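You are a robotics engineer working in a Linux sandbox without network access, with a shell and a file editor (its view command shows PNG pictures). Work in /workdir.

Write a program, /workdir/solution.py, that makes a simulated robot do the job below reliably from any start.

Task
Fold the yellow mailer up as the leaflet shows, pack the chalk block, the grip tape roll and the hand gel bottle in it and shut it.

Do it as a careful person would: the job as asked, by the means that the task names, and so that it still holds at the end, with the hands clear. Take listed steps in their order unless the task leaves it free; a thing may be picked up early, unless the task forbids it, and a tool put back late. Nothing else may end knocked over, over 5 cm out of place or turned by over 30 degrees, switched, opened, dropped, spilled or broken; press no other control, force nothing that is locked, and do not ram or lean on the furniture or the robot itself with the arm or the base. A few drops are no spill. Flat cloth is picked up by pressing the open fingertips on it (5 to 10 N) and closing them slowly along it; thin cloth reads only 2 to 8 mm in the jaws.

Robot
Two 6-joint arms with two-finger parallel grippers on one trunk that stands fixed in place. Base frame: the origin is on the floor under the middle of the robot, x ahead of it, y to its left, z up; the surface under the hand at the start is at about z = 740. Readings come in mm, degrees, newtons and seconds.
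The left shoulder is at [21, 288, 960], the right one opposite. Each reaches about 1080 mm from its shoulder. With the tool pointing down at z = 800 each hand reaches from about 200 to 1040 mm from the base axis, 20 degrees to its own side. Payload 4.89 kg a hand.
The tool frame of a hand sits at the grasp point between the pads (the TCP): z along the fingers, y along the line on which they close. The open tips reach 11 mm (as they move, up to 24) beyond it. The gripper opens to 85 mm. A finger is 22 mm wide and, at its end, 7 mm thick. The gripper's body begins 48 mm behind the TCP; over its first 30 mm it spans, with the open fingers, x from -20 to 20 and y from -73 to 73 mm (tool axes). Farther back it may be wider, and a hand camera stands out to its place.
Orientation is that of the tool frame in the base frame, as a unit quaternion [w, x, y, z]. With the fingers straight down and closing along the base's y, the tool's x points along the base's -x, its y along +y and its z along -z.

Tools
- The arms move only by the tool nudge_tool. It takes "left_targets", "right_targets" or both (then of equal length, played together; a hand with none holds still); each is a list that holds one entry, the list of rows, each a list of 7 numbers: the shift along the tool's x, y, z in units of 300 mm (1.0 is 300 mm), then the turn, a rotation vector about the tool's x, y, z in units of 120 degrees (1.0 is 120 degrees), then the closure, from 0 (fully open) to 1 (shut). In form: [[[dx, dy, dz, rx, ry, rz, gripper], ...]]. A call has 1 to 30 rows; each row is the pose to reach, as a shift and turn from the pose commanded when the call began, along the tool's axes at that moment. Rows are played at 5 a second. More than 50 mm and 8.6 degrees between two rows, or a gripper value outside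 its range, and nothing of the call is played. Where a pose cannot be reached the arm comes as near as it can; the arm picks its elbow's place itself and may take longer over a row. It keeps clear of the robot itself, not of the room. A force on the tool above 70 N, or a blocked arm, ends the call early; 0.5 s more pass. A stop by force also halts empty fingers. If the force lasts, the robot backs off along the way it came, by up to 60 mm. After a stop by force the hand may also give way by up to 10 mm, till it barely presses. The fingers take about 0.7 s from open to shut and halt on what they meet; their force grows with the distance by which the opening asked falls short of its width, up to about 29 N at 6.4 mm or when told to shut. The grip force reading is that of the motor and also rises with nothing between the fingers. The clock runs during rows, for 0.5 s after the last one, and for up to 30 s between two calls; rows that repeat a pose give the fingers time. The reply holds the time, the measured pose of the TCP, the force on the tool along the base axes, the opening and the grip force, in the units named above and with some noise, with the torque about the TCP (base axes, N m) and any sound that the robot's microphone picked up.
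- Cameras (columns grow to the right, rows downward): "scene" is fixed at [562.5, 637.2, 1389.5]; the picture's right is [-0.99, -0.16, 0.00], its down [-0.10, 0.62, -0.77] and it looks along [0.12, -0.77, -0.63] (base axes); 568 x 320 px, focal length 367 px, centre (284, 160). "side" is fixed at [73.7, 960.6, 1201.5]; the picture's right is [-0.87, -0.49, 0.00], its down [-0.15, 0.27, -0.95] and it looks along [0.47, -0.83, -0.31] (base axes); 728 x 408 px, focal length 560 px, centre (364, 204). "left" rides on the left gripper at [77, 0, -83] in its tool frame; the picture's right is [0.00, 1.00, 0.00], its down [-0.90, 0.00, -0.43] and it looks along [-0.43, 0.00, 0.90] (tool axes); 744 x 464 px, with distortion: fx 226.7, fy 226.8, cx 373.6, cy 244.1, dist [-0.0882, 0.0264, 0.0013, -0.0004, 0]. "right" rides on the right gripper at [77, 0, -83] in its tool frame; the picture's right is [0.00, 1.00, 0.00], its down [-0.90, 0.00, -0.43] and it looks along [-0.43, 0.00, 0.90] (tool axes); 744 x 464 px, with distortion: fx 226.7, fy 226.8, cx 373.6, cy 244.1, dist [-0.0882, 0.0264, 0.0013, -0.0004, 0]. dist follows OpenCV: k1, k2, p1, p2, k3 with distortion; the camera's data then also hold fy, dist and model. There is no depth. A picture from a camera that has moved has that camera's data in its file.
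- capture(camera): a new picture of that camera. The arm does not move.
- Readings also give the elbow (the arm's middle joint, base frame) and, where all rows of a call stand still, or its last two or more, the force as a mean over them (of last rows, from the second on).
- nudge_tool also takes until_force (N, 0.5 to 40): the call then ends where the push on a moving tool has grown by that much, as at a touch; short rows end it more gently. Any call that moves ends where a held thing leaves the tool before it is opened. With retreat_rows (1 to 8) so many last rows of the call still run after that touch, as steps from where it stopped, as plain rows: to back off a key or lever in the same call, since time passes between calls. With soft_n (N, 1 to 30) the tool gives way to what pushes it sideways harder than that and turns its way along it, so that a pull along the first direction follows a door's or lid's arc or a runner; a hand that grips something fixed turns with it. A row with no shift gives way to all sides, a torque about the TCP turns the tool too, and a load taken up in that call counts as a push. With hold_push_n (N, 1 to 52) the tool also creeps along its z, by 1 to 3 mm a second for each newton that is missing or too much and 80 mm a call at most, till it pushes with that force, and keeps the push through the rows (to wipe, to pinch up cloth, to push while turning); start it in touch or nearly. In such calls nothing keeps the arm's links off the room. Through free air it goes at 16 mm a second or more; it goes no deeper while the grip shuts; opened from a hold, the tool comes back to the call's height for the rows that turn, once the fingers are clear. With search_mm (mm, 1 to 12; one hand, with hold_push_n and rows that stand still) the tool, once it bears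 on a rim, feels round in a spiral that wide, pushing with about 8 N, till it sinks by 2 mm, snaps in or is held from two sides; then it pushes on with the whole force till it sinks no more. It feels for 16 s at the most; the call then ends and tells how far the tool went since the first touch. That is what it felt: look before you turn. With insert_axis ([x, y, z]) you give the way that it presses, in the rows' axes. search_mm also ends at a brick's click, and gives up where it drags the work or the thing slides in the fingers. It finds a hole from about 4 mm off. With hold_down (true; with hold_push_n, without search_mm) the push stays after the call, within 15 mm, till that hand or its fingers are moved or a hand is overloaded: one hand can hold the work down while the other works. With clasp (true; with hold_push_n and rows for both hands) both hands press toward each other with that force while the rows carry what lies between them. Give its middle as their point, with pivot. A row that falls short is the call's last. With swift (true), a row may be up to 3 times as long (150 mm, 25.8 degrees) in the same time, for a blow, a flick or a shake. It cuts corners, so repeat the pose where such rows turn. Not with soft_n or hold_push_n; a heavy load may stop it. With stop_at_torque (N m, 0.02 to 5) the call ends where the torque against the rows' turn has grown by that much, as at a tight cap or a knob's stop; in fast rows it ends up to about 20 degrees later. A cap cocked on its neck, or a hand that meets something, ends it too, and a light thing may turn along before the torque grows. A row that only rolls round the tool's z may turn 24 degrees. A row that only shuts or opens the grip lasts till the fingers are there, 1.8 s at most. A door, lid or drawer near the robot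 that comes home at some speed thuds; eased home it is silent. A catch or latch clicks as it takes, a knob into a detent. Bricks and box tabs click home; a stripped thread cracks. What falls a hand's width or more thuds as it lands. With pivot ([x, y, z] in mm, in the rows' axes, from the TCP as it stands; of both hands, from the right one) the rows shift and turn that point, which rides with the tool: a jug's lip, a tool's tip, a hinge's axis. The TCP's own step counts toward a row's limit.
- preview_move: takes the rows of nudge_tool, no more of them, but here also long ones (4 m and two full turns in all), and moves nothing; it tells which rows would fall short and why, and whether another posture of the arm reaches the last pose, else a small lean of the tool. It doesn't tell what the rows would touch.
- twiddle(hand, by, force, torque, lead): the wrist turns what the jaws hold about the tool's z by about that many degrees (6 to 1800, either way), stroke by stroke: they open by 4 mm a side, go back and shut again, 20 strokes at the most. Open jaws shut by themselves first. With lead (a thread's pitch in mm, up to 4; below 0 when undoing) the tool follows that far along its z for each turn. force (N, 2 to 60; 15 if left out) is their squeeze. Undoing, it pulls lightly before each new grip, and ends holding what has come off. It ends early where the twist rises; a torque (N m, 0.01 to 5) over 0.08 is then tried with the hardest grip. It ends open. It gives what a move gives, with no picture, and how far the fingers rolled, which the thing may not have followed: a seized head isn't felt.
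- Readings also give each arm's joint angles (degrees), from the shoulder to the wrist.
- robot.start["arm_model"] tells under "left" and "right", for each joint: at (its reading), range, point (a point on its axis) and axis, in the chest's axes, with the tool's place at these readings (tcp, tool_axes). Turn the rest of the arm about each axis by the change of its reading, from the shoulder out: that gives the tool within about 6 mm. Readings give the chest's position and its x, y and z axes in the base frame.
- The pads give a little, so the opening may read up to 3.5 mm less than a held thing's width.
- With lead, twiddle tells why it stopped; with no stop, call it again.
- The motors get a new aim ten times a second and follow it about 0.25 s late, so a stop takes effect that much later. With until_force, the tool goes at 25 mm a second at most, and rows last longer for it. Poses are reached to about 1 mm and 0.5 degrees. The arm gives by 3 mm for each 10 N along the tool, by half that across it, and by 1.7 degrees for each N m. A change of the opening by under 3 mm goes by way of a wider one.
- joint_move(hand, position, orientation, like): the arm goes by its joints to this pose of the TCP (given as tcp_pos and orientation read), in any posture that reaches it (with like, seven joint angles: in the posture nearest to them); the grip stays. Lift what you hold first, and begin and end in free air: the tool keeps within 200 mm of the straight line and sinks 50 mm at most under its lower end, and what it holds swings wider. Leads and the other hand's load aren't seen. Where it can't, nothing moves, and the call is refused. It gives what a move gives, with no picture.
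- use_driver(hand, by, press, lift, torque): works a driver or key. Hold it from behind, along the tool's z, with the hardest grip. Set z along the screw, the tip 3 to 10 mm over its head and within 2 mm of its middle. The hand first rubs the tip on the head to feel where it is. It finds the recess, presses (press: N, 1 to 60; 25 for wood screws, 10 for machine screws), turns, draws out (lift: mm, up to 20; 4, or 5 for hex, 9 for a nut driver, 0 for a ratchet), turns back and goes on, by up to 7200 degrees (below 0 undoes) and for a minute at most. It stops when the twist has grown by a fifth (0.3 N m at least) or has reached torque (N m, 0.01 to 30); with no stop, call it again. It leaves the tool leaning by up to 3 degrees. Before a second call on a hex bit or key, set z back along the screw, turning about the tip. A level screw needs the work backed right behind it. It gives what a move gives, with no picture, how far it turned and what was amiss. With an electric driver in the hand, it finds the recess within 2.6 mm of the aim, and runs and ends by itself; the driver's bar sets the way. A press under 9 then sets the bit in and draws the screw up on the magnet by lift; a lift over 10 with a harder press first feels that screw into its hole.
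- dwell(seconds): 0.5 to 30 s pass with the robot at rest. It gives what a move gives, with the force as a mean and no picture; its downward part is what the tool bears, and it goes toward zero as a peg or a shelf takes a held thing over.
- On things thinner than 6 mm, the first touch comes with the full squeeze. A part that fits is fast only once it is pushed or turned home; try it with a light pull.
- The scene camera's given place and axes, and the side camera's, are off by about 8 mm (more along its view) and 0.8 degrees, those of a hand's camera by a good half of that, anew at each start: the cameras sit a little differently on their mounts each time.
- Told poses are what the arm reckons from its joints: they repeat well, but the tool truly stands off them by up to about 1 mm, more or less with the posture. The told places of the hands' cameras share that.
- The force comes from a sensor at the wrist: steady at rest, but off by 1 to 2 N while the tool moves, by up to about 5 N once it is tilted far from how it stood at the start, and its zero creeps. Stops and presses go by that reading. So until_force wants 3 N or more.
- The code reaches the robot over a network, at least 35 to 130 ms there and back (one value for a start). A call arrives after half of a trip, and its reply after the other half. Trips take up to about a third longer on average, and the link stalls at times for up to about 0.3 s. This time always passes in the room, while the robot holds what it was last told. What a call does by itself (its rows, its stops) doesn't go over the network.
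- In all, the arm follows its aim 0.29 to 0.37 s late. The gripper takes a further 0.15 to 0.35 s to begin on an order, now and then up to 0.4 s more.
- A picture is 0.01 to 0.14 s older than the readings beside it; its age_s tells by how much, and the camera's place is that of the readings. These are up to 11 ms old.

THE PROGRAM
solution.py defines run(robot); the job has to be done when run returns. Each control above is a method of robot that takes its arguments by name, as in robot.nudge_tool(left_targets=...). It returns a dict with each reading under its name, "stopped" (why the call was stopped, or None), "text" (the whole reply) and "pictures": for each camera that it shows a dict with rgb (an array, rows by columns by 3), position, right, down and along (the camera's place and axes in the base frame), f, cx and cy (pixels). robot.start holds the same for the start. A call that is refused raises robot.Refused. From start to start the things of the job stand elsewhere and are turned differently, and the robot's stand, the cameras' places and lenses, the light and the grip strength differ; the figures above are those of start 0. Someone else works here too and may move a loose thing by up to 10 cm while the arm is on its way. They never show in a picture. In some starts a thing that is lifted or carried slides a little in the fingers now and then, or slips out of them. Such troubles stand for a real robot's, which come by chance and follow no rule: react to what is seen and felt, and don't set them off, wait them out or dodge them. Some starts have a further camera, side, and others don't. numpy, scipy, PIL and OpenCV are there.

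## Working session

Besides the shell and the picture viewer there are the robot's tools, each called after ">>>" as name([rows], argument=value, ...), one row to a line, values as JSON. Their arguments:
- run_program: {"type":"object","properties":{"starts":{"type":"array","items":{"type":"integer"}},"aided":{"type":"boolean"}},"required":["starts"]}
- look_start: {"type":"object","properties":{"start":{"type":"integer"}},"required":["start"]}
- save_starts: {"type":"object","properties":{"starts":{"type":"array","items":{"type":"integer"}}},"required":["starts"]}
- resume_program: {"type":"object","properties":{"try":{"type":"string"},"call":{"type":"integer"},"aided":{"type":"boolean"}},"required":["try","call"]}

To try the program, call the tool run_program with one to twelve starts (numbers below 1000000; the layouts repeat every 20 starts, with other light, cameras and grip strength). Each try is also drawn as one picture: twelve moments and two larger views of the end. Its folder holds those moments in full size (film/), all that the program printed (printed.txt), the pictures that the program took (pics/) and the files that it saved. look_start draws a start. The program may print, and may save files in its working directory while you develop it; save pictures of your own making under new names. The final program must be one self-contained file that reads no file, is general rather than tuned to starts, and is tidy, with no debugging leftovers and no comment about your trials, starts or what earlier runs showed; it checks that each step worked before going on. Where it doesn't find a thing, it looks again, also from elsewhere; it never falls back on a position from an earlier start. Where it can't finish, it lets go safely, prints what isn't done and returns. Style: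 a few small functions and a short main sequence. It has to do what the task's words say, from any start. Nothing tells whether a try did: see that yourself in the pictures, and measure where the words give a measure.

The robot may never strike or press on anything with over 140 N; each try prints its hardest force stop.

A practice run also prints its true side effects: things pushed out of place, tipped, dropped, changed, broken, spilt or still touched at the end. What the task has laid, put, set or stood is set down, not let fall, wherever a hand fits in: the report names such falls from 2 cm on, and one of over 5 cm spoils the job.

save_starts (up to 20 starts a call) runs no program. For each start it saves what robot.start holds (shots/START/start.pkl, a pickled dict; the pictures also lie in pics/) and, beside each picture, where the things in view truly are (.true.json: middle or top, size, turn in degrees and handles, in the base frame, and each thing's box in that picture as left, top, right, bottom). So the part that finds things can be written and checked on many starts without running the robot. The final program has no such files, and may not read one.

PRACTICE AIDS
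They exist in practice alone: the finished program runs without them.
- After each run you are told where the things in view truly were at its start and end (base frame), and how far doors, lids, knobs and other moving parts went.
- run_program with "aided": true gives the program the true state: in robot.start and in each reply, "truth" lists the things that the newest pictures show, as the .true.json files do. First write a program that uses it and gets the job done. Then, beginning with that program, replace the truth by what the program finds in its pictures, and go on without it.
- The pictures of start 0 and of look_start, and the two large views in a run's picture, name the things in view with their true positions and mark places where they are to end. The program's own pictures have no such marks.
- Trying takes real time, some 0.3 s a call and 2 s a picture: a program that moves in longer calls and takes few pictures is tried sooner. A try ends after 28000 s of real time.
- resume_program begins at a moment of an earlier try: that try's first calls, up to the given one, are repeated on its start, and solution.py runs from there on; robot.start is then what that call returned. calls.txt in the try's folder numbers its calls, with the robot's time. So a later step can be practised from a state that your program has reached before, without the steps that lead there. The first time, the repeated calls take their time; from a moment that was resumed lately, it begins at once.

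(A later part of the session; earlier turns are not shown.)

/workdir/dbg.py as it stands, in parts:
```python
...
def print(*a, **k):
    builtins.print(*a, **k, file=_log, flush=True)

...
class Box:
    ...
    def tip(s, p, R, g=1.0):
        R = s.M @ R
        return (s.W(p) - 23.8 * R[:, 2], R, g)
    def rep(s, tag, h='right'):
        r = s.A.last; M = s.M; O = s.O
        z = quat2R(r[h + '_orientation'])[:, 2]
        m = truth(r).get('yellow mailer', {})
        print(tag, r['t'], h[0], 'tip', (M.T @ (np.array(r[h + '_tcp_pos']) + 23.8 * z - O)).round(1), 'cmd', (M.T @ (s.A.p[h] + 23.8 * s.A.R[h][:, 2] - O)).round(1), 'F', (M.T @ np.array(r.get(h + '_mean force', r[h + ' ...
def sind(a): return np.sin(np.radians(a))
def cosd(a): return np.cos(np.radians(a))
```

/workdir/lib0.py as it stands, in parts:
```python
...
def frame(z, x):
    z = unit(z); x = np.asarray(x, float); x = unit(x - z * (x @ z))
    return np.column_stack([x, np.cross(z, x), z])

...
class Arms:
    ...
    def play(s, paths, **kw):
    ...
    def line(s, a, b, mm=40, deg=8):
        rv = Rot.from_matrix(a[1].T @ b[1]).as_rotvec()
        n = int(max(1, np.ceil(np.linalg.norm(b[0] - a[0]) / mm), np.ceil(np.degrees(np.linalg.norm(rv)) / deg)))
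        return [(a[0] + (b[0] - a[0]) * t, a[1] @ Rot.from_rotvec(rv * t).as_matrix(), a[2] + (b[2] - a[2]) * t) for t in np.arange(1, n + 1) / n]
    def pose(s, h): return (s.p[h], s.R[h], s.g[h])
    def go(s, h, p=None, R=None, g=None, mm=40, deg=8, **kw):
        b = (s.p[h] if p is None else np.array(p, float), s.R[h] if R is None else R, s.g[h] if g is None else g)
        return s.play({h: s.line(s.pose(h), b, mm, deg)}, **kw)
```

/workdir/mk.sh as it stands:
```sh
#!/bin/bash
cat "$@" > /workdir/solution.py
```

```bash
cd /workdir
cat > e5.py <<'E'
def run(robot):
    A = Arms(robot)
    B = Box(A, [523, 142], -98.3)
    RR = frame([-sind(15), 0, -cosd(15)], [1, 0, 0])
    def arc(e, r=42, z=22):
        # finger centre 9 behind the ear's plane
        u = np.array([cosd(e), sind(e)]); n = np.array([-sind(e), cosd(e)])
        p = np.array([94.8, -59 - z * 0.23]) + r * u - 10 * n
        return B.tip((p[0], p[1], z), RR)
    A.play({'right': A.line(A.pose('right'), arc(-30))})
    def fold(top, hold=0, low=-10):
        A.play({'right': [arc(t) for t in np.arange(low, top, 20)] + [arc(top)] * 3}); B.rep('to%d' % top)
        if hold: A.last = robot.dwell(seconds=hold); B.rep('held')
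        A.play({'right': [arc(t) for t in np.arange(top, low, -20)] + [arc(low)] * 3}); B.rep('back')
    robot.capture(camera='scene')
    fold(90); fold(90); fold(90, 20); fold(130); fold(160); fold(180); fold(200)
    robot.capture(camera='side')
    # push the front wall back out
    A.go('right', A.p['right'] + [0, 0, 70])
    A.play({'right': A.line(A.pose('right'), B.tip((45, -35, 100), RR))})
    A.play({'right': A.line(A.pose('right'), B.tip((45, -35, 35), RR))})
    for y in (-70, -78, -88):
        A.play({'right': A.line(A.pose('right'), B.tip((45, y, 30), RR), 15) + [B.tip((45, y, 30), RR)] * 3}); B.rep('out')
        A.play({'right': A.line(A.pose('right'), B.tip((45, -35, 30), RR), 20) + [B.tip((45, -35, 30), RR)] * 3}); B.rep('back')
E
./mk.sh lib0.py dbg.py e5.py
```

```text
(no output)
```

>>> resume_program(try="006_start8", call=28, aided=true)

```text
start 8: the program ran to its end; ended at 138 s after 27 calls; force stops 0; side effects: kit box is still touched; picture: runs/008_start8/film.png
truly, at the start (base frame, mm): yellow mailer middle [533.0, 141.0, 741.0], turned -99.0 degrees; chalk block middle [615.0, -193.0, 755.0], turned -151.0 degrees; yellow mailer inside top [537.0, 140.0, 743.0], turned -99.0 degrees; grip tape roll middle [647.0, -72.0, 752.0], turned -41.0 degrees; hand gel bottle middle [784.0, -107.0, 751.0], turned -82.0 degrees; vinyl hand weight middle [594.0, -340.0, 764.0], turned 0.0 degrees; vinyl hand weight middle [506.0, -340.0, 761.0], turned 0.0 degrees; yellow mailer left back ear middle [637.0, 246.0, 741.0], turned to 0.0 degrees (shut 90.0, open 0.0); yellow mailer left outer wall middle [553.0, 265.0, 741.0], turned to -0.0 degrees (shut 90.0, open 0.0); yellow mailer back wall middle [619.0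, 127.0, 741.0], turned to -0.0 degrees (shut 90.0, open 0.0); vinyl hand weight middle [682.0, -340.0, 761.0], turned 0.0 degrees; yellow mailer left wall top middle [558.0, 296.0, 741.0], turned to 0.0 degrees (shut 90.0, open 0.0); yellow mailer left lid wing middle [721.0, 219.0, 741.0], turned to 0.0 degrees (shut 90.0, open 0.0); yellow mailer left inner wall middle [563.0, 326.0, 741.0], turned to 0.0 degrees (shut 90.0, open 0.0); yellow mailer lid middle [702.0, 113.0, 741.0], turned to -0.0 degrees (shut 90.0, open 0.0); yellow mailer left front ear middle [469.0, 274.0, 741.0], turned to -0.0 degrees (shut 90.0, open 0.0)
truly, at the end (base frame, mm): yellow mailer middle [523.0, 142.0, 741.0], turned -98.0 degrees; chalk block middle [615.0, -193.0, 755.0], turned -151.0 degrees; yellow mailer inside top [527.0, 142.0, 743.0], turned -98.0 degrees; grip tape roll middle [647.0, -72.0, 752.0], turned -41.0 degrees; hand gel bottle middle [784.0, -107.0, 751.0], turned -82.0 degrees; yellow mailer right front ear middle [460.0, 59.0, 777.0], turned to 97.4 degrees (shut 90.0, open 0.0); yellow mailer front wall middle [450.0, 153.0, 765.0], turned to 59.0 degrees (shut 90.0, open 0.0); yellow mailer left outer wall middle [541.0, 267.0, 742.0], turned to 0.1 degrees (shut 90.0, open 0.0); yellow mailer left back ear middle [624.0, 250.0, 742.0], turned to 0.1 degrees (shut 90.0, open 0.0); yellow mailer right outer wall middle [505.0, 18.0, 742.0], turned to 0.0 degrees (shut 90.0, open 0.0); yellow mailer left wall top middle [545.0, 298.0, 742.0], turned to -0.0 degrees (shut 90.0, open 0.0); yellow mailer back wall middle [609.0, 130.0, 741.0], turned to 0.0 degrees (shut 90.0, open 0.0); yellow mailer left front ear middle [466.0, 272.0, 763.0], turned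 to -4.5 degrees (shut 90.0, open 0.0); yellow mailer right wall top middle [501.0, -13.0, 742.0], turned to -0.0 degrees (shut 90.0, open 0.0); yellow mailer left inner wall middle [549.0, 328.0, 742.0], turned to -0.0 degrees (shut 90.0, open 0.0); yellow mailer right back ear middle [590.0, 11.0, 742.0], turned to 0.0 degrees (shut 90.0, open 0.0)
truly, parts that move: yellow mailer left back ear turns from 90 (shut) to 0 (open) degrees: 0 at the start, 0 to 0.1 on the way, 0.1 at the end; yellow mailer left outer wall turns from 90 (shut) to 0 (open) degrees: -0 at the start, -0 to 0.1 on the way, 0.1 at the end; yellow mailer back wall turns from 90 (shut) to 0 (open) degrees: -0 at the start, -0 to 0.1 on the way, 0 at the end; yellow mailer left wall top turns from 90 (shut) to 0 (open) degrees: 0 at the start, 0 to 0 on the way, -0 at the end; yellow mailer left lid wing turns from 90 (shut) to 0 (open) degrees: 0 at the start, 0 to 0 on the way, 0 at the end; yellow mailer left inner wall turns from 90 (shut) to 0 (open) degrees: 0 at the start, 0 to 0 on the way, -0 at the end; yellow mailer lid turns from 90 (shut) to 0 (open) degrees: -0 at the start, -0 to -0 on the way, 0 at the end; yellow mailer left front ear turns from 90 (shut) to 0 (open) degrees: -0 at the start, -21.7 to -0 on the way, -4.5 at the end
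```

```bash
cd /workdir; cat $(ls -d runs/* | tail -1)/log.txt | cut -c1-220
```

```text
to90 65.2 r tip [105.2 -21.8  21.7] cmd [104.8 -22.1  22. ] F [0.7 0.7 0. ] {'right front ear': 93, 'left front ear': -7, 'front wall': 85} [523.0, 142.0, 741.0] -98.0 
back 67.6 r tip [134.9 -80.7  21.6] cmd [134.4 -81.2  22. ] F [-0.1  0.6  0.5] {'right front ear': 47, 'left front ear': -7, 'front wall': 77} [523.0, 142.0, 741.0] -98.0 
to90 69.9 r tip [105.  -21.6  21.1] cmd [104.8 -22.1  22. ] F [0.6 0.5 0. ] {'right front ear': 93, 'left front ear': -7, 'front wall': 77} [523.0, 142.0, 741.0] -98.0 
back 72.2 r tip [134.6 -80.8  21.5] cmd [134.4 -81.2  22. ] F [-0.4  0.6  0.7] {'right front ear': 49, 'left front ear': -7, 'front wall': 74} [523.0, 142.0, 741.0] -98.0 
to90 74.5 r tip [105.3 -22.   21.6] cmd [104.8 -22.1  22. ] F [0.5 0.3 0.1] {'right front ear': 93, 'left front ear': -7, 'front wall': 74} [523.0, 142.0, 741.0] -98.0 
held 95.1 r tip [105.3 -22.   21.8] cmd [104.8 -22.1  22. ] F [0.6 0.3 0.1] {'right front ear': 93, 'left front ear': -7, 'front wall': 74} [523.0, 142.0, 741.0] -98.0 
back 97.5 r tip [135.  -80.9  22.1] cmd [134.4 -81.2  22. ] F [0.3 0.7 0. ] {'right front ear': 54, 'left front ear': -7, 'front wall': 73} [523.0, 142.0, 741.0] -98.0 
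to130 100.2 r tip [ 75.5 -25.   21.5] cmd [ 75.5 -25.5  22. ] F [ 0.6  1.  -0. ] {'right front ear': 133, 'front wall': 73, 'left front ear': -7} [523.0, 142.0, 741.0] -98.0 
back 102.9 r tip [134.5 -81.   21.4] cmd [134.4 -81.2  22. ] F [0.3 0.8 0. ] {'right front ear': 69, 'left front ear': -7, 'front wall': 73} [523.0, 142.0, 741.0] -98.0 
to160 106.1 r tip [ 58.7 -40.5  22. ] cmd [ 58.8 -40.3  22. ] F [0.6 1.  0.2] {'right front ear': 158, 'front wall': 67, 'left front ear': -7} [523.0, 142.0, 741.0] -98.0 
back 109.2 r tip [135.  -80.3  21.3] cmd [134.4 -81.2  22. ] F [0.2 1.2 0.4] {'right front ear': 83, 'left front ear': -7, 'front wall': 67} [523.0, 142.0, 741.0] -98.0 
to180 112.5 r tip [ 53.  -54.1  21.2] cmd [ 52.8 -54.1  22. ] F [0.4 1.8 0.9] {'right front ear': 172, 'front wall': 61, 'left front ear': -7} [523.0, 142.0, 741.0] -98.0 
back 115.8 r tip [134.9 -80.7  21.9] cmd [134.4 -81.2  22. ] F [ 0.2  1.2 -0.2] {'right front ear': 92, 'left front ear': -7, 'front wall': 61} [523.0, 142.0, 741.0] -98.0 
to200 119.4 r tip [ 52.5 -67.7  22.5] cmd [ 51.9 -69.   22. ] F [0.  3.4 0.8] {'right front ear': 172, 'front wall': 40, 'left front ear': -4} [523.0, 142.0, 741.0] -98.0 
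back 122.9 r tip [134.5 -80.9  21.3] cmd [134.4 -81.2  22. ] F [0.2 0.5 0.3] {'right front ear': 98, 'left front ear': -4, 'front wall': 60} [523.0, 142.0, 741.0] -98.0 
out 128.6 r tip [ 45.5 -69.2  29.8] cmd [ 45. -70.  30.] F [ 0.1  1.2 -0.2] {'right front ear': 98, 'front wall': 55, 'left front ear': -4} [523.0, 142.0, 741.0] -98.0 
back 130.3 r tip [ 45.  -34.6  29.8] cmd [ 45. -35.  30.] F [0.3 0.5 0. ] {'right front ear': 98, 'front wall': 60, 'left front ear': -4} [523.0, 142.0, 741.0] -98.0 
out 132.2 r tip [ 44.9 -77.7  29.7] cmd [ 45. -78.  30.] F [0.2 2.  0.7] {'right front ear': 98, 'front wall': 46, 'left front ear': -4} [523.0, 142.0, 741.0] -98.0 
back 134.1 r tip [ 45.  -35.   29.9] cmd [ 45. -35.  30.] F [-0.1  0.3 -0. ] {'right front ear': 97, 'front wall': 60, 'left front ear': -5} [523.0, 142.0, 741.0] -98.0 
out 136.3 r tip [ 45.2 -87.9  29.7] cmd [ 45. -88.  30.] F [0.2 2.2 0.6] {'right front ear': 97, 'front wall': 36, 'left front ear': -3} [523.0, 142.0, 741.0] -98.0 
back 138.2 r tip [ 45.1 -34.6  29.9] cmd [ 45. -35.  30.] F [-0.2  0.3  0. ] {'right front ear': 97, 'front wall': 59, 'left front ear': -4} [523.0, 142.0, 741.0] -98.0 
```

```bash
cd /workdir
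cat > geo.py <<'E'
"""offline kinematics and clearance checks"""
import numpy as np, pickle, cv2
from scipy.spatial.transform import Rotation as Rot
from scipy.spatial import cKDTree
from scipy.optimize import least_squares
S0 = pickle.load(open('/workdir/shots/0/start.pkl', 'rb'))
def rot(ax, deg): return Rot.from_rotvec(np.asarray(ax, float) * np.radians(deg)).as_matrix()
def fk(h, q):
    m = S0['arm_model'][h]; R = np.eye(3); t = np.zeros(3); pts = []; axs = []
    for i in range(7):
        p = np.array(m['point'][i]); a = np.array(m['axis'][i])
        pts.append(R @ p + t); axs.append(R @ a)
        if i == 2: continue
        Ri = rot(a / np.linalg.norm(a), q[i] - m['at'][i]); t = t + R @ (p - Ri @ p); R = R @ Ri
    o = np.array([0, 0, 960.])
    return R @ np.array(m['tcp']) + t + o, R @ np.array(m['tool_axes']).T, np.array(pts) + o, np.array(axs)
def ik(h, p, R, q0=None):
    m = S0['arm_model'][h]; q0 = np.array(m['at'] if q0 is None else q0, float); idx = [0, 1, 3, 4, 5, 6]
    def f(x):
        q = q0.copy(); q[idx] = x; pp, RR, _, _ = fk(h, q)
        return np.r_[pp - p, 200 * Rot.from_matrix(RR.T @ R).as_rotvec()]
    lo = np.array(m['range'])[idx, 0]; hi = np.array(m['range'])[idx, 1]
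    r = least_squares(f, np.clip(q0[idx], lo + .1, hi - .1), bounds=(lo, hi), xtol=1e-5, ftol=1e-5, max_nfev=40); q = q0.copy(); q[idx] = r.x
    return q, np.linalg.norm(r.fun)
def boxpts(lo, hi, d=4):
    ax = [np.linspace(a, b, max(2, int(abs(b - a) / d) + 1)) for a, b in zip(lo, hi)]
    G = np.stack(np.meshgrid(*ax, indexing='ij'), -1); m = np.ones(G.shape[:3], bool); m[1:-1, 1:-1, 1:-1] = False
    return G[m]
def linkpts(a, b, r, xw):
    a = np.array(a); b = np.array(b); out = []
    for t in np.linspace(0, 1, 12):
        c = a + (b - a) * t
        for an in np.arange(0, 360, 45):
            for x in np.linspace(-xw, xw, 5): out.append([x, c[0] + r * np.cos(np.radians(an)), c[1] + r * np.sin(np.radians(an))])
    return np.array(out)
def cyl(r, z0, z1):
    return np.array([[r * np.cos(a), r * np.sin(a), z] for a in np.linspace(0, 6.28, 28) for z in np.linspace(z0, z1, int(abs(z1 - z0) / 8) + 2)])
_c = {}
def gripper(w):
    w = round(w)
    if w in _c: return _c[w]
    y = w / 2 + 7.4; z = -77.7 + np.sqrt(57.5 ** 2 - (y - 13.2) ** 2); tip = z + 44.4
    an = np.arctan2(37, 44) - np.arctan2(y - 13.2, z + 77.7); d = np.array([30.6 + 31.5 * np.cos(an) + 3.8 * np.sin(an), -83.7 + 31.5 * np.sin(an) - 3.8 * np.cos(an)])
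    P = {}
    for s, n in ((1, '+'), (-1, '-')):
        M = np.array([1, s, 1])
        P['tip' + n] = np.vstack([boxpts((-11, w / 2, tip - 37.5), (11, w / 2 + 7, tip), 3), boxpts((-11, w / 2 + 7, tip - 40), (11, w / 2 + 12.7, tip - 4), 3)]) * M
        P['link' + n] = np.vstack([linkpts((y, z), (y + 18, z - 6.5), 6, 13.5), linkpts((y + 18, z - 6.5), d, 6, 13.5), linkpts(d, (30.6, -83.7), 7, 12), linkpts((y, z), (13.2, -77.7), 6, 19.5)]) * M
    P['body'] = np.vstack([boxpts((-20, -40, -95), (20, 40, -60), 6), boxpts((-32, -42, -115), (32, 42, -78), 6), cyl(38, -142, -110)])
    P['cam'] = np.vstack([boxpts((-16, -22, -28), (16, 22, 2), 5) @ rot([0, 1, 0], -25.5).T + [77, 0, -83], boxpts((35, -12, -135), (80, 12, -110), 6)])
    P['wrist'] = cyl(42, -295, -142)
    _c[w] = P; return P
def seg(a, b, r):
    a = np.array(a); b = np.array(b); z = (b - a) / np.linalg.norm(b - a); x = np.cross(z, [0.3, 0.5, 0.8]); x /= np.linalg.norm(x); y = np.cross(z, x)
    return np.array([a + (b - a) * t + r * (np.cos(an) * x + np.sin(an) * y) for t in np.linspace(0, 1, int(np.linalg.norm(b - a) / 15) + 2) for an in np.linspace(0, 6.28, 16)])
def armpts(h, q):
    _, _, p, a = fk(h, q); u = p[5] - p[4]; u /= np.linalg.norm(u); v = p[6] - p[5]; v = v - (v @ a[6]) * a[6]; v /= np.linalg.norm(v)
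    return {'w2': np.vstack([seg(p[5] - 55 * v, p[5] + 100 * v, 42)]), 'w1': seg(p[4] - 55 * u, p[5], 42), 'fore': seg(p[3] + 0 * u, p[4], 42)}
def mir(P): return [(-x, y) for x, y in P][::-1]
def sym(P): return list(P) + mir(P)
EAR = [(94.8, 62), (146, 62), (149, 65), (149, 96), (123, 109.5), (94.8, 111.5)]
WING = [(86.5, 116), (96, 118.5), (106, 126), (118, 141), (132, 166), (132, 205), (86.5, 221)]
PAN = {'base': (None, None, None, sym([(98.3, -59), (98.3, 59)])),
       'front': ('base', (0, -59), (-1, 0), sym([(94.8, -114), (94.8, -59)])),
       'back': ('base', (0, 59), (1, 0), sym([(94.8, 59), (94.8, 114.3)])),
       'lid': ('back', (0, 114.3), (1, 0), sym([(86.5, 114.3), (86.5, 228.8)])),
       'tuck': ('lid', (0, 228.8), (1, 0), sym([(83, 228.8), (83, 258), (77, 272), (64, 277)]))}
for n, s in (('R', 1), ('L', -1)):
    f = (lambda P: P) if s > 0 else mir
    PAN['fear' + n] = ('front', (s * 94.8, 0), (0, -s), f([(x, -y) for x, y in EAR][::-1]))
    PAN['bear' + n] = ('back', (s * 94.8, 0), (0, -s), f(EAR))
    PAN['outer' + n] = ('base', (s * 98.3, 0), (0, -s), f([(98.3, -60.5), (153.3, -60.5), (153.3, 60.5), (98.3, 60.5)]))
    PAN['top' + n] = ('outer' + n, (s * 153.3, 0), (0, -s), f([(153.3, -57), (160, -57), (160, 57), (153.3, 57)]))
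    PAN['inner' + n] = ('top' + n, (s * 160, 0), (0, -s), f([(160, -57), (214, -54), (214, 54), (160, 57)]))
    PAN['wing' + n] = ('lid', (s * 86.5, 0), (0, -s), f(WING))
def panel_frames(ang):
    F = {}
    for n, (par, piv, ax, _) in PAN.items():
        if par is None: F[n] = (np.eye(3), np.zeros(3)); continue
        R0, t0 = F[par]; p = np.array([*piv, 1.4]); Ri = rot([*ax, 0], ang.get(n, 0)); F[n] = (R0 @ Ri, t0 + R0 @ (p - Ri @ p))
    return F
def polydist(P, poly):
    poly = np.array(poly); d = np.full(len(P), 1e9); ins = np.ones(len(P), bool)
    for a, b in zip(poly, np.roll(poly, -1, 0)):
        e = b - a; t = np.clip((P - a) @ e / (e @ e), 0, 1); d = np.minimum(d, np.linalg.norm(P - a - t[:, None] * e, axis=1))
        ins &= (e[0] * (P[:, 1] - a[1]) - e[1] * (P[:, 0] - a[0])) >= 0
    return np.where(ins, 0, d)
def clear(parts, ang):
    out = {}
    for n, (R, t) in panel_frames(ang).items():
        for k, P in parts.items():
            Q = (P - t) @ R; out[k, n] = np.hypot(polydist(Q[:, :2], PAN[n][3]), np.maximum(0, abs(Q[:, 2] - 1.4) - 1.4)).min()
    return out
def place(pose):
    p, R, g = pose; return {k: P @ R.T + p for k, P in gripper(85 * (1 - g)).items()}
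def check(steps, centre=(560, 120), yaw=-90, lim=8, draw=None, arm=True, view=(-60, 25)):
    """steps: list of (tag, {hand: pose in the mailer frame}, angles)"""
    M = rot([0, 0, 1], yaw); O = np.array([*centre, 740.]); q = {'left': None, 'right': None}; tiles = []
    for tag, hands, ang in steps:
        line = str(tag); allp = {}
        for h, pose in hands.items():
            parts = place(pose)
            if arm:
                q[h], err = ik(h, O + M @ pose[0], M @ pose[1], q[h])
                parts.update({k: (P - O) @ M for k, P in armpts(h, q[h]).items()})
                line += ' | %s q%s%s' % (h[0], q[h][[3, 4, 5, 6]].round().astype(int), ' UNREACH %.0f' % err if err > 1 else '')
            else: line += ' | ' + h[0]
            allp[h] = parts
            c = clear(parts, ang); line += ''.join(' %s/%s:%.0f' % (k + (v,)) for k, v in c.items() if v < (lim if k[0][:3] != 'tip' else 3))
            line += ''.join(' %s/z:%.0f' % (k, P[:, 2].min()) for k, P in parts.items() if k[:3] != 'tip' and P[:, 2].min() < (35 if k[:4] == 'link' else 55))
        if len(allp) == 2:
            best = min((cKDTree(a).query(b)[0].min(), ka, kb) for ka, a in allp['left'].items() for kb, b in allp['right'].items())
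            line += ' || hands %.0f %s %s' % best
        print(line)
        if draw: tiles.append(render(allp, ang, str(tag), view))
    if draw:
        while len(tiles) % 4: tiles.append(tiles[0] * 0)
        cv2.imwrite(draw, np.vstack([np.hstack(tiles[i:i + 4]) for i in range(0, len(tiles), 4)]))
def render(allp, ang, tag, view, s=0.9):
    az, el = np.radians(view); d = np.array([np.cos(az) * np.cos(el), np.sin(az) * np.cos(el), np.sin(el)]); r = np.array([-np.sin(az), np.cos(az), 0]); u = np.cross(d, r)
    im = np.full((360, 440, 3), 255, np.uint8); pr = lambda P: np.stack([220 + s * P @ r, 280 - s * P @ u], -1)
    for n, (R, t) in panel_frames(ang).items():
        P = np.array([(x, y, 1.4) for x, y in PAN[n][3]]) @ R.T + t; cv2.polylines(im, [pr(P).astype(np.int32)], True, (0, 140, 220), 1, cv2.LINE_AA)
    for h, parts in allp.items():
        for k, P in parts.items():
            uv = pr(P).astype(int); m = (uv[:, 0] >= 0) & (uv[:, 0] < 440) & (uv[:, 1] >= 0) & (uv[:, 1] < 360)
            im[uv[m, 1], uv[m, 0]] = (0, 150, 0) if k == 'cam' else ((200, 0, 0) if h == 'left' else (0, 0, 200))
    cv2.putText(im, tag, (5, 15), 0, .5, (0, 0, 0)); return im
E
cat > tmp/c1.py <<'E'
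import sys; sys.path.insert(0,'/workdir')
from geo import *
def sind(a): return np.sin(np.radians(a))
def cosd(a): return np.cos(np.radians(a))
def tool(cam, lx=0, ly=0):
    """vertical tool with camera azimuth cam, then leaned so the wrist goes toward (lx,ly) degrees"""
    R=np.column_stack([[cosd(cam),sind(cam),0],[sind(cam),-cosd(cam),0],[0,0,-1]])
    return Rot.from_rotvec(np.radians([-ly,lx,0])).as_matrix()@R
def tip(p,R,g=1.): return (np.array(p,float)-23.8*R[:,2],R,g)
if __name__=='__main__':
  for name,hold in (('a',tip((88,-15,9),tool(0,55,0))),('b',tip((88,-15,9),tool(-45,45,-20))),('c',tip((88,-15,9),tool(-90,45,-20))),('d',tip((88,-15,9),tool(180,40,-15))),('e',tip((88,-15,9),tool(-135,42,-20)))):
    print(name)
    steps=[]
    for th in (0,90,110,125,140):
        r=218 if th<=90 else 48
        steps.append((th,{'right':hold,'left':tip((-45,59+r*cosd(th)+12,r*sind(th)+1),tool(90))},{'back':th,'front':0}))
    check(steps,(600,100))
E
python3 tmp/c1.py
```

```text
a
0 | r q[112 171  36 -75] tip+/base:0 tip-/base:0 tip+/outerR:1 tip-/outerR:1 cam/innerR:5 link+/z:15 link-/z:15 body/z:41 cam/z:-9 | l q[ 42 108  86 175] UNREACH 48 tip+/tuck:1 tip-/tuck:1 || hands 263 body link-
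90 | r q[112 171  36 -75] tip+/base:0 tip-/base:0 tip+/outerR:1 tip-/outerR:1 cam/innerR:5 link+/z:15 link-/z:15 body/z:41 cam/z:-9 | l q[ 83 107  85 175] UNREACH 56 tip+/tuck:0 tip-/tuck:0 || hands 228 tip+ body
110 | r q[112 171  36 -75] tip+/base:0 tip-/base:0 tip+/outerR:1 tip-/outerR:1 cam/innerR:5 link+/z:15 link-/z:15 body/z:41 cam/z:-9 | l q[ 97 131  84 175] UNREACH 56 tip+/back:0 tip-/back:0 tip+/lid:2 link+/lid:5 tip-/lid:2 link-/lid:5 || hands 129 tip+ tip-
125 | r q[112 171  36 -75] tip+/base:0 tip-/base:0 link-/bearR:7 tip+/outerR:1 tip-/outerR:1 cam/innerR:5 link+/z:15 link-/z:15 body/z:41 cam/z:-9 | l q[ 99 132  84 175] UNREACH 57 tip+/back:0 tip-/back:0 || hands 124 tip+ tip-
140 | r q[112 171  36 -75] tip+/base:0 tip-/base:0 link-/bearR:5 tip+/outerR:1 tip-/outerR:1 cam/innerR:5 link+/wingR:3 link-/wingR:0 link+/z:15 link-/z:15 body/z:41 cam/z:-9 | l q[101 134  84 175] UNREACH 57 tip+/back:0 tip-/back:0 || hands 117 link+ tip-
b
0 | r q[118 202  53 -19] tip+/base:0 tip-/base:0 tip+/outerR:3 tip-/outerR:0 link+/z:22 link-/z:18 body/z:39 cam/z:3 | l q[ 42 108  86 175] UNREACH 48 tip+/tuck:1 tip-/tuck:1 || hands 288 body tip-
90 | r q[118 202  53 -19] tip+/base:0 tip-/base:0 tip+/outerR:3 tip-/outerR:0 link+/z:22 link-/z:18 body/z:39 cam/z:3 | l q[ 83 107  85 175] UNREACH 56 tip+/tuck:0 tip-/tuck:0 || hands 225 tip+ body
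110 | r q[118 202  53 -19] tip+/base:0 tip-/base:0 tip+/outerR:3 tip-/outerR:0 link+/z:22 link-/z:18 body/z:39 cam/z:3 | l q[ 97 131  84 175] UNREACH 56 tip+/back:0 tip-/back:0 tip+/lid:2 link+/lid:5 tip-/lid:2 link-/lid:5 || hands 129 tip+ tip+
125 | r q[118 202  53 -19] tip+/base:0 tip-/base:0 tip+/outerR:3 tip-/outerR:0 link+/z:22 link-/z:18 body/z:39 cam/z:3 | l q[ 99 132  84 175] UNREACH 57 tip+/back:0 tip-/back:0 || hands 124 tip+ tip+
140 | r q[118 202  53 -19] tip+/base:0 tip-/base:0 tip+/outerR:3 tip-/outerR:0 link+/wingR:0 link-/wingR:0 body/wingR:0 link+/z:22 link-/z:18 body/z:39 cam/z:3 | l q[101 134  84 175] UNREACH 57 tip+/back:0 tip-/back:0 || hands 115 link+ tip+
c
0 | r q[118 202  53  26] tip+/base:3 tip-/base:0 tip-/outerR:0 link+/z:31 link-/z:15 body/z:30 cam/z:30 | l q[ 42 108  86 175] UNREACH 48 tip+/tuck:1 tip-/tuck:1 || hands 272 w2 link+
90 | r q[118 202  53  26] tip+/base:3 tip-/base:0 tip-/outerR:0 link+/z:31 link-/z:15 body/z:30 cam/z:30 | l q[ 83 107  85 175] UNREACH 56 tip+/tuck:0 tip-/tuck:0 || hands 202 tip+ link+
110 | r q[118 202  53  26] tip+/base:3 tip-/base:0 tip-/outerR:0 link+/z:31 link-/z:15 body/z:30 cam/z:30 | l q[ 97 131  84 175] UNREACH 56 tip+/back:0 tip-/back:0 tip+/lid:2 link+/lid:5 tip-/lid:2 link-/lid:5 || hands 120 link+ link+
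125 | r q[118 202  53  26] tip+/base:3 tip-/base:0 tip-/outerR:0 body/wingR:1 link+/z:31 link-/z:15 body/z:30 cam/z:30 | l q[ 99 132  84 175] UNREACH 57 tip+/back:0 tip-/back:0 || hands 112 link+ link+
140 | r q[118 202  53  26] tip+/base:3 tip-/base:0 tip-/outerR:0 link+/wingR:0 body/wingR:0 link+/z:31 link-/z:15 body/z:30 cam/z:30 | l q[101 134  84 175] UNREACH 57 tip+/back:0 tip-/back:0 || hands 104 link+ link+
d
0 | r q[117 189  57 114] tip+/base:0 tip-/base:0 tip+/outerR:1 tip-/outerR:0 link+/z:27 link-/z:23 body/z:48 | l q[ 42 108  86 175] UNREACH 48 tip+/tuck:1 tip-/tuck:1 || hands 235 w2 cam
90 | r q[117 189  57 114] tip+/base:0 tip-/base:0 tip+/outerR:1 tip-/outerR:0 link+/z:27 link-/z:23 body/z:48 | l q[ 83 107  85 175] UNREACH 56 tip+/tuck:0 tip-/tuck:0 || hands 162 tip+ cam
110 | r q[117 189  57 114] tip+/base:0 tip-/base:0 tip+/outerR:1 tip-/outerR:0 link+/wingR:8 link+/z:27 link-/z:23 body/z:48 | l q[ 97 131  84 175] UNREACH 56 tip+/back:0 tip-/back:0 tip+/lid:2 link+/lid:5 tip-/lid:2 link-/lid:5 || hands 94 link+ cam
125 | r q[117 189  57 114] tip+/base:0 tip-/base:0 cam/lid:1 cam/tuck:0 tip+/outerR:1 tip-/outerR:0 link+/wingR:0 body/wingR:0 cam/wingR:6 link+/z:27 link-/z:23 body/z:48 | l q[ 99 132  84 175] UNREACH 57 tip+/back:0 tip-/back:0 || hands 88 link+ cam
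140 | r q[117 189  57 114] tip+/base:0 tip-/base:0 tip+/outerR:1 tip-/outerR:0 link+/wingR:0 link-/wingR:0 body/wingR:0 link+/z:27 link-/z:23 body/z:48 | l q[101 134  84 175] UNREACH 57 tip+/back:0 tip-/back:0 || hands 84 link+ cam
e
0 | r q[118 199  57  71] tip-/base:0 tip-/outerR:0 link+/z:34 link-/z:17 body/z:34 | l q[ 42 108  86 175] UNREACH 48 tip+/tuck:1 tip-/tuck:1 || hands 260 w2 link+
90 | r q[118 199  57  71] tip-/base:0 tip-/outerR:0 link+/z:34 link-/z:17 body/z:34 | l q[ 83 107  85 175] UNREACH 56 tip+/tuck:0 tip-/tuck:0 || hands 194 tip+ link+
110 | r q[118 199  57  71] tip-/base:0 tip-/outerR:0 link+/z:34 link-/z:17 body/z:34 | l q[ 97 131  84 175] UNREACH 56 tip+/back:0 tip-/back:0 tip+/lid:2 link+/lid:5 tip-/lid:2 link-/lid:5 || hands 110 link+ link+
125 | r q[118 199  57  71] tip-/base:0 tip-/outerR:0 link+/wingR:0 body/wingR:3 link+/z:34 link-/z:17 body/z:34 | l q[ 99 132  84 175] UNREACH 57 tip+/back:0 tip-/back:0 || hands 104 link+ link+
140 | r q[118 199  57  71] tip-/base:0 tip-/outerR:0 link+/wingR:0 body/wingR:0 link+/z:34 link-/z:17 body/z:34 | l q[101 134  84 175] UNREACH 57 tip+/back:0 tip-/back:0 || hands 99 link+ link+
```

```bash
cd /workdir && ls && ls runs && cat lib0.py dbg.py
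```

```text
dbg.py
e1.py
e2.py
e3.py
e4.py
e5.py
geo.py
lib0.py
mk.sh
pics
runs
shots
solution.py
start0
tmp
002_start0
003_start16
004_start16
005_start16
006_start8
007_start16
008_start8
import numpy as np, cv2, pickle
from scipy.spatial.transform import Rotation as Rot

def unit(v):
    v = np.asarray(v, float); return v / np.linalg.norm(v)

def frame(z, x):
    z = unit(z); x = np.asarray(x, float); x = unit(x - z * (x @ z))
    return np.column_stack([x, np.cross(z, x), z])

def quat2R(q):
    return Rot.from_quat([q[1], q[2], q[3], q[0]]).as_matrix()

class Arms:
    def __init__(s, robot):
        s.robot = robot; s.last = robot.start
        s.p = {}; s.R = {}; s.g = {}
        for h in ('left', 'right'):
            s.sync(h); s.g[h] = min(1, max(0, 1 - s.last[h + '_grip_width'] / 85.0))
    def sync(s, h):
        s.p[h] = np.array(s.last[h + '_tcp_pos'], float); s.R[h] = quat2R(s.last[h + '_orientation'])
    def play(s, paths, **kw):
        n = max(len(v) for v in paths.values())
        for i in range(0, n, 30):
            args = {}; ends = {}
            for h, path in paths.items():
                part = [path[min(j, len(path) - 1)] for j in range(i, min(i + 30, n))]
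                rows = [list(s.R[h].T @ (p - s.p[h]) / 300) + list(np.degrees(Rot.from_matrix(s.R[h].T @ R).as_rotvec()) / 120) + [g] for p, R, g in part]
                args[h + '_targets'] = [[[float(v) for v in r] for r in rows]]; ends[h] = part[-1]
            s.last = s.robot.nudge_tool(**args, **kw)
            for h, e in ends.items():
                s.p[h], s.R[h], s.g[h] = e
            if s.last['stopped']:
                print('STOP', s.last['stopped'])
                for h in paths: s.sync(h)
                break
        return s.last
    def line(s, a, b, mm=40, deg=8):
        rv = Rot.from_matrix(a[1].T @ b[1]).as_rotvec()
        n = int(max(1, np.ceil(np.linalg.norm(b[0] - a[0]) / mm), np.ceil(np.degrees(np.linalg.norm(rv)) / deg)))
        return [(a[0] + (b[0] - a[0]) * t, a[1] @ Rot.from_rotvec(rv * t).as_matrix(), a[2] + (b[2] - a[2]) * t) for t in np.arange(1, n + 1) / n]
    def pose(s, h): return (s.p[h], s.R[h], s.g[h])
    def go(s, h, p=None, R=None, g=None, mm=40, deg=8, **kw):
        b = (s.p[h] if p is None else np.array(p, float), s.R[h] if R is None else R, s.g[h] if g is None else g)
        return s.play({h: s.line(s.pose(h), b, mm, deg)}, **kw)
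def truth(r):
    t = r.get('truth')
    if isinstance(t, dict): t = t.get('things', t)
    return {x['name'].replace('yellow mailer ', ''): x for x in (t or [])}

def mailer_pose(T):
    m = T['yellow mailer']; return np.array(m['centre'][:2], float), m['yaw']

def angles(r):
    return {k: round(v['now']) for k, v in truth(r).items() if 'now' in v and abs(v['now']) > 0.6}

import builtins
_log = open('log.txt', 'w')
def print(*a, **k):
    builtins.print(*a, **k, file=_log, flush=True)

import time
class Box:
    def __init__(s, A, c, yaw):
        s.A = A; s.set(c, yaw); s.t0 = time.time()
    def set(s, c, yaw):
        a = np.radians(yaw); s.M = np.array([[np.cos(a), -np.sin(a), 0], [np.sin(a), np.cos(a), 0], [0, 0, 1]]); s.O = np.array([c[0], c[1], 740.])
    def W(s, *p): return s.O + s.M @ np.array(p, float).ravel()
    def tip(s, p, R, g=1.0):
        R = s.M @ R
        return (s.W(p) - 23.8 * R[:, 2], R, g)
    def rep(s, tag, h='right'):
        r = s.A.last; M = s.M; O = s.O
        z = quat2R(r[h + '_orientation'])[:, 2]
        m = truth(r).get('yellow mailer', {})
        print(tag, r['t'], h[0], 'tip', (M.T @ (np.array(r[h + '_tcp_pos']) + 23.8 * z - O)).round(1), 'cmd', (M.T @ (s.A.p[h] + 23.8 * s.A.R[h][:, 2] - O)).round(1), 'F', (M.T @ np.array(r.get(h + '_mean force', r[h + '_wrist_force']))).round(1), angles(r), m.get('centre'), m.get('yaw'), (r['stopped'] or '')[:60])
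def sind(a): return np.sin(np.radians(a))
def cosd(a): return np.cos(np.radians(a))
```

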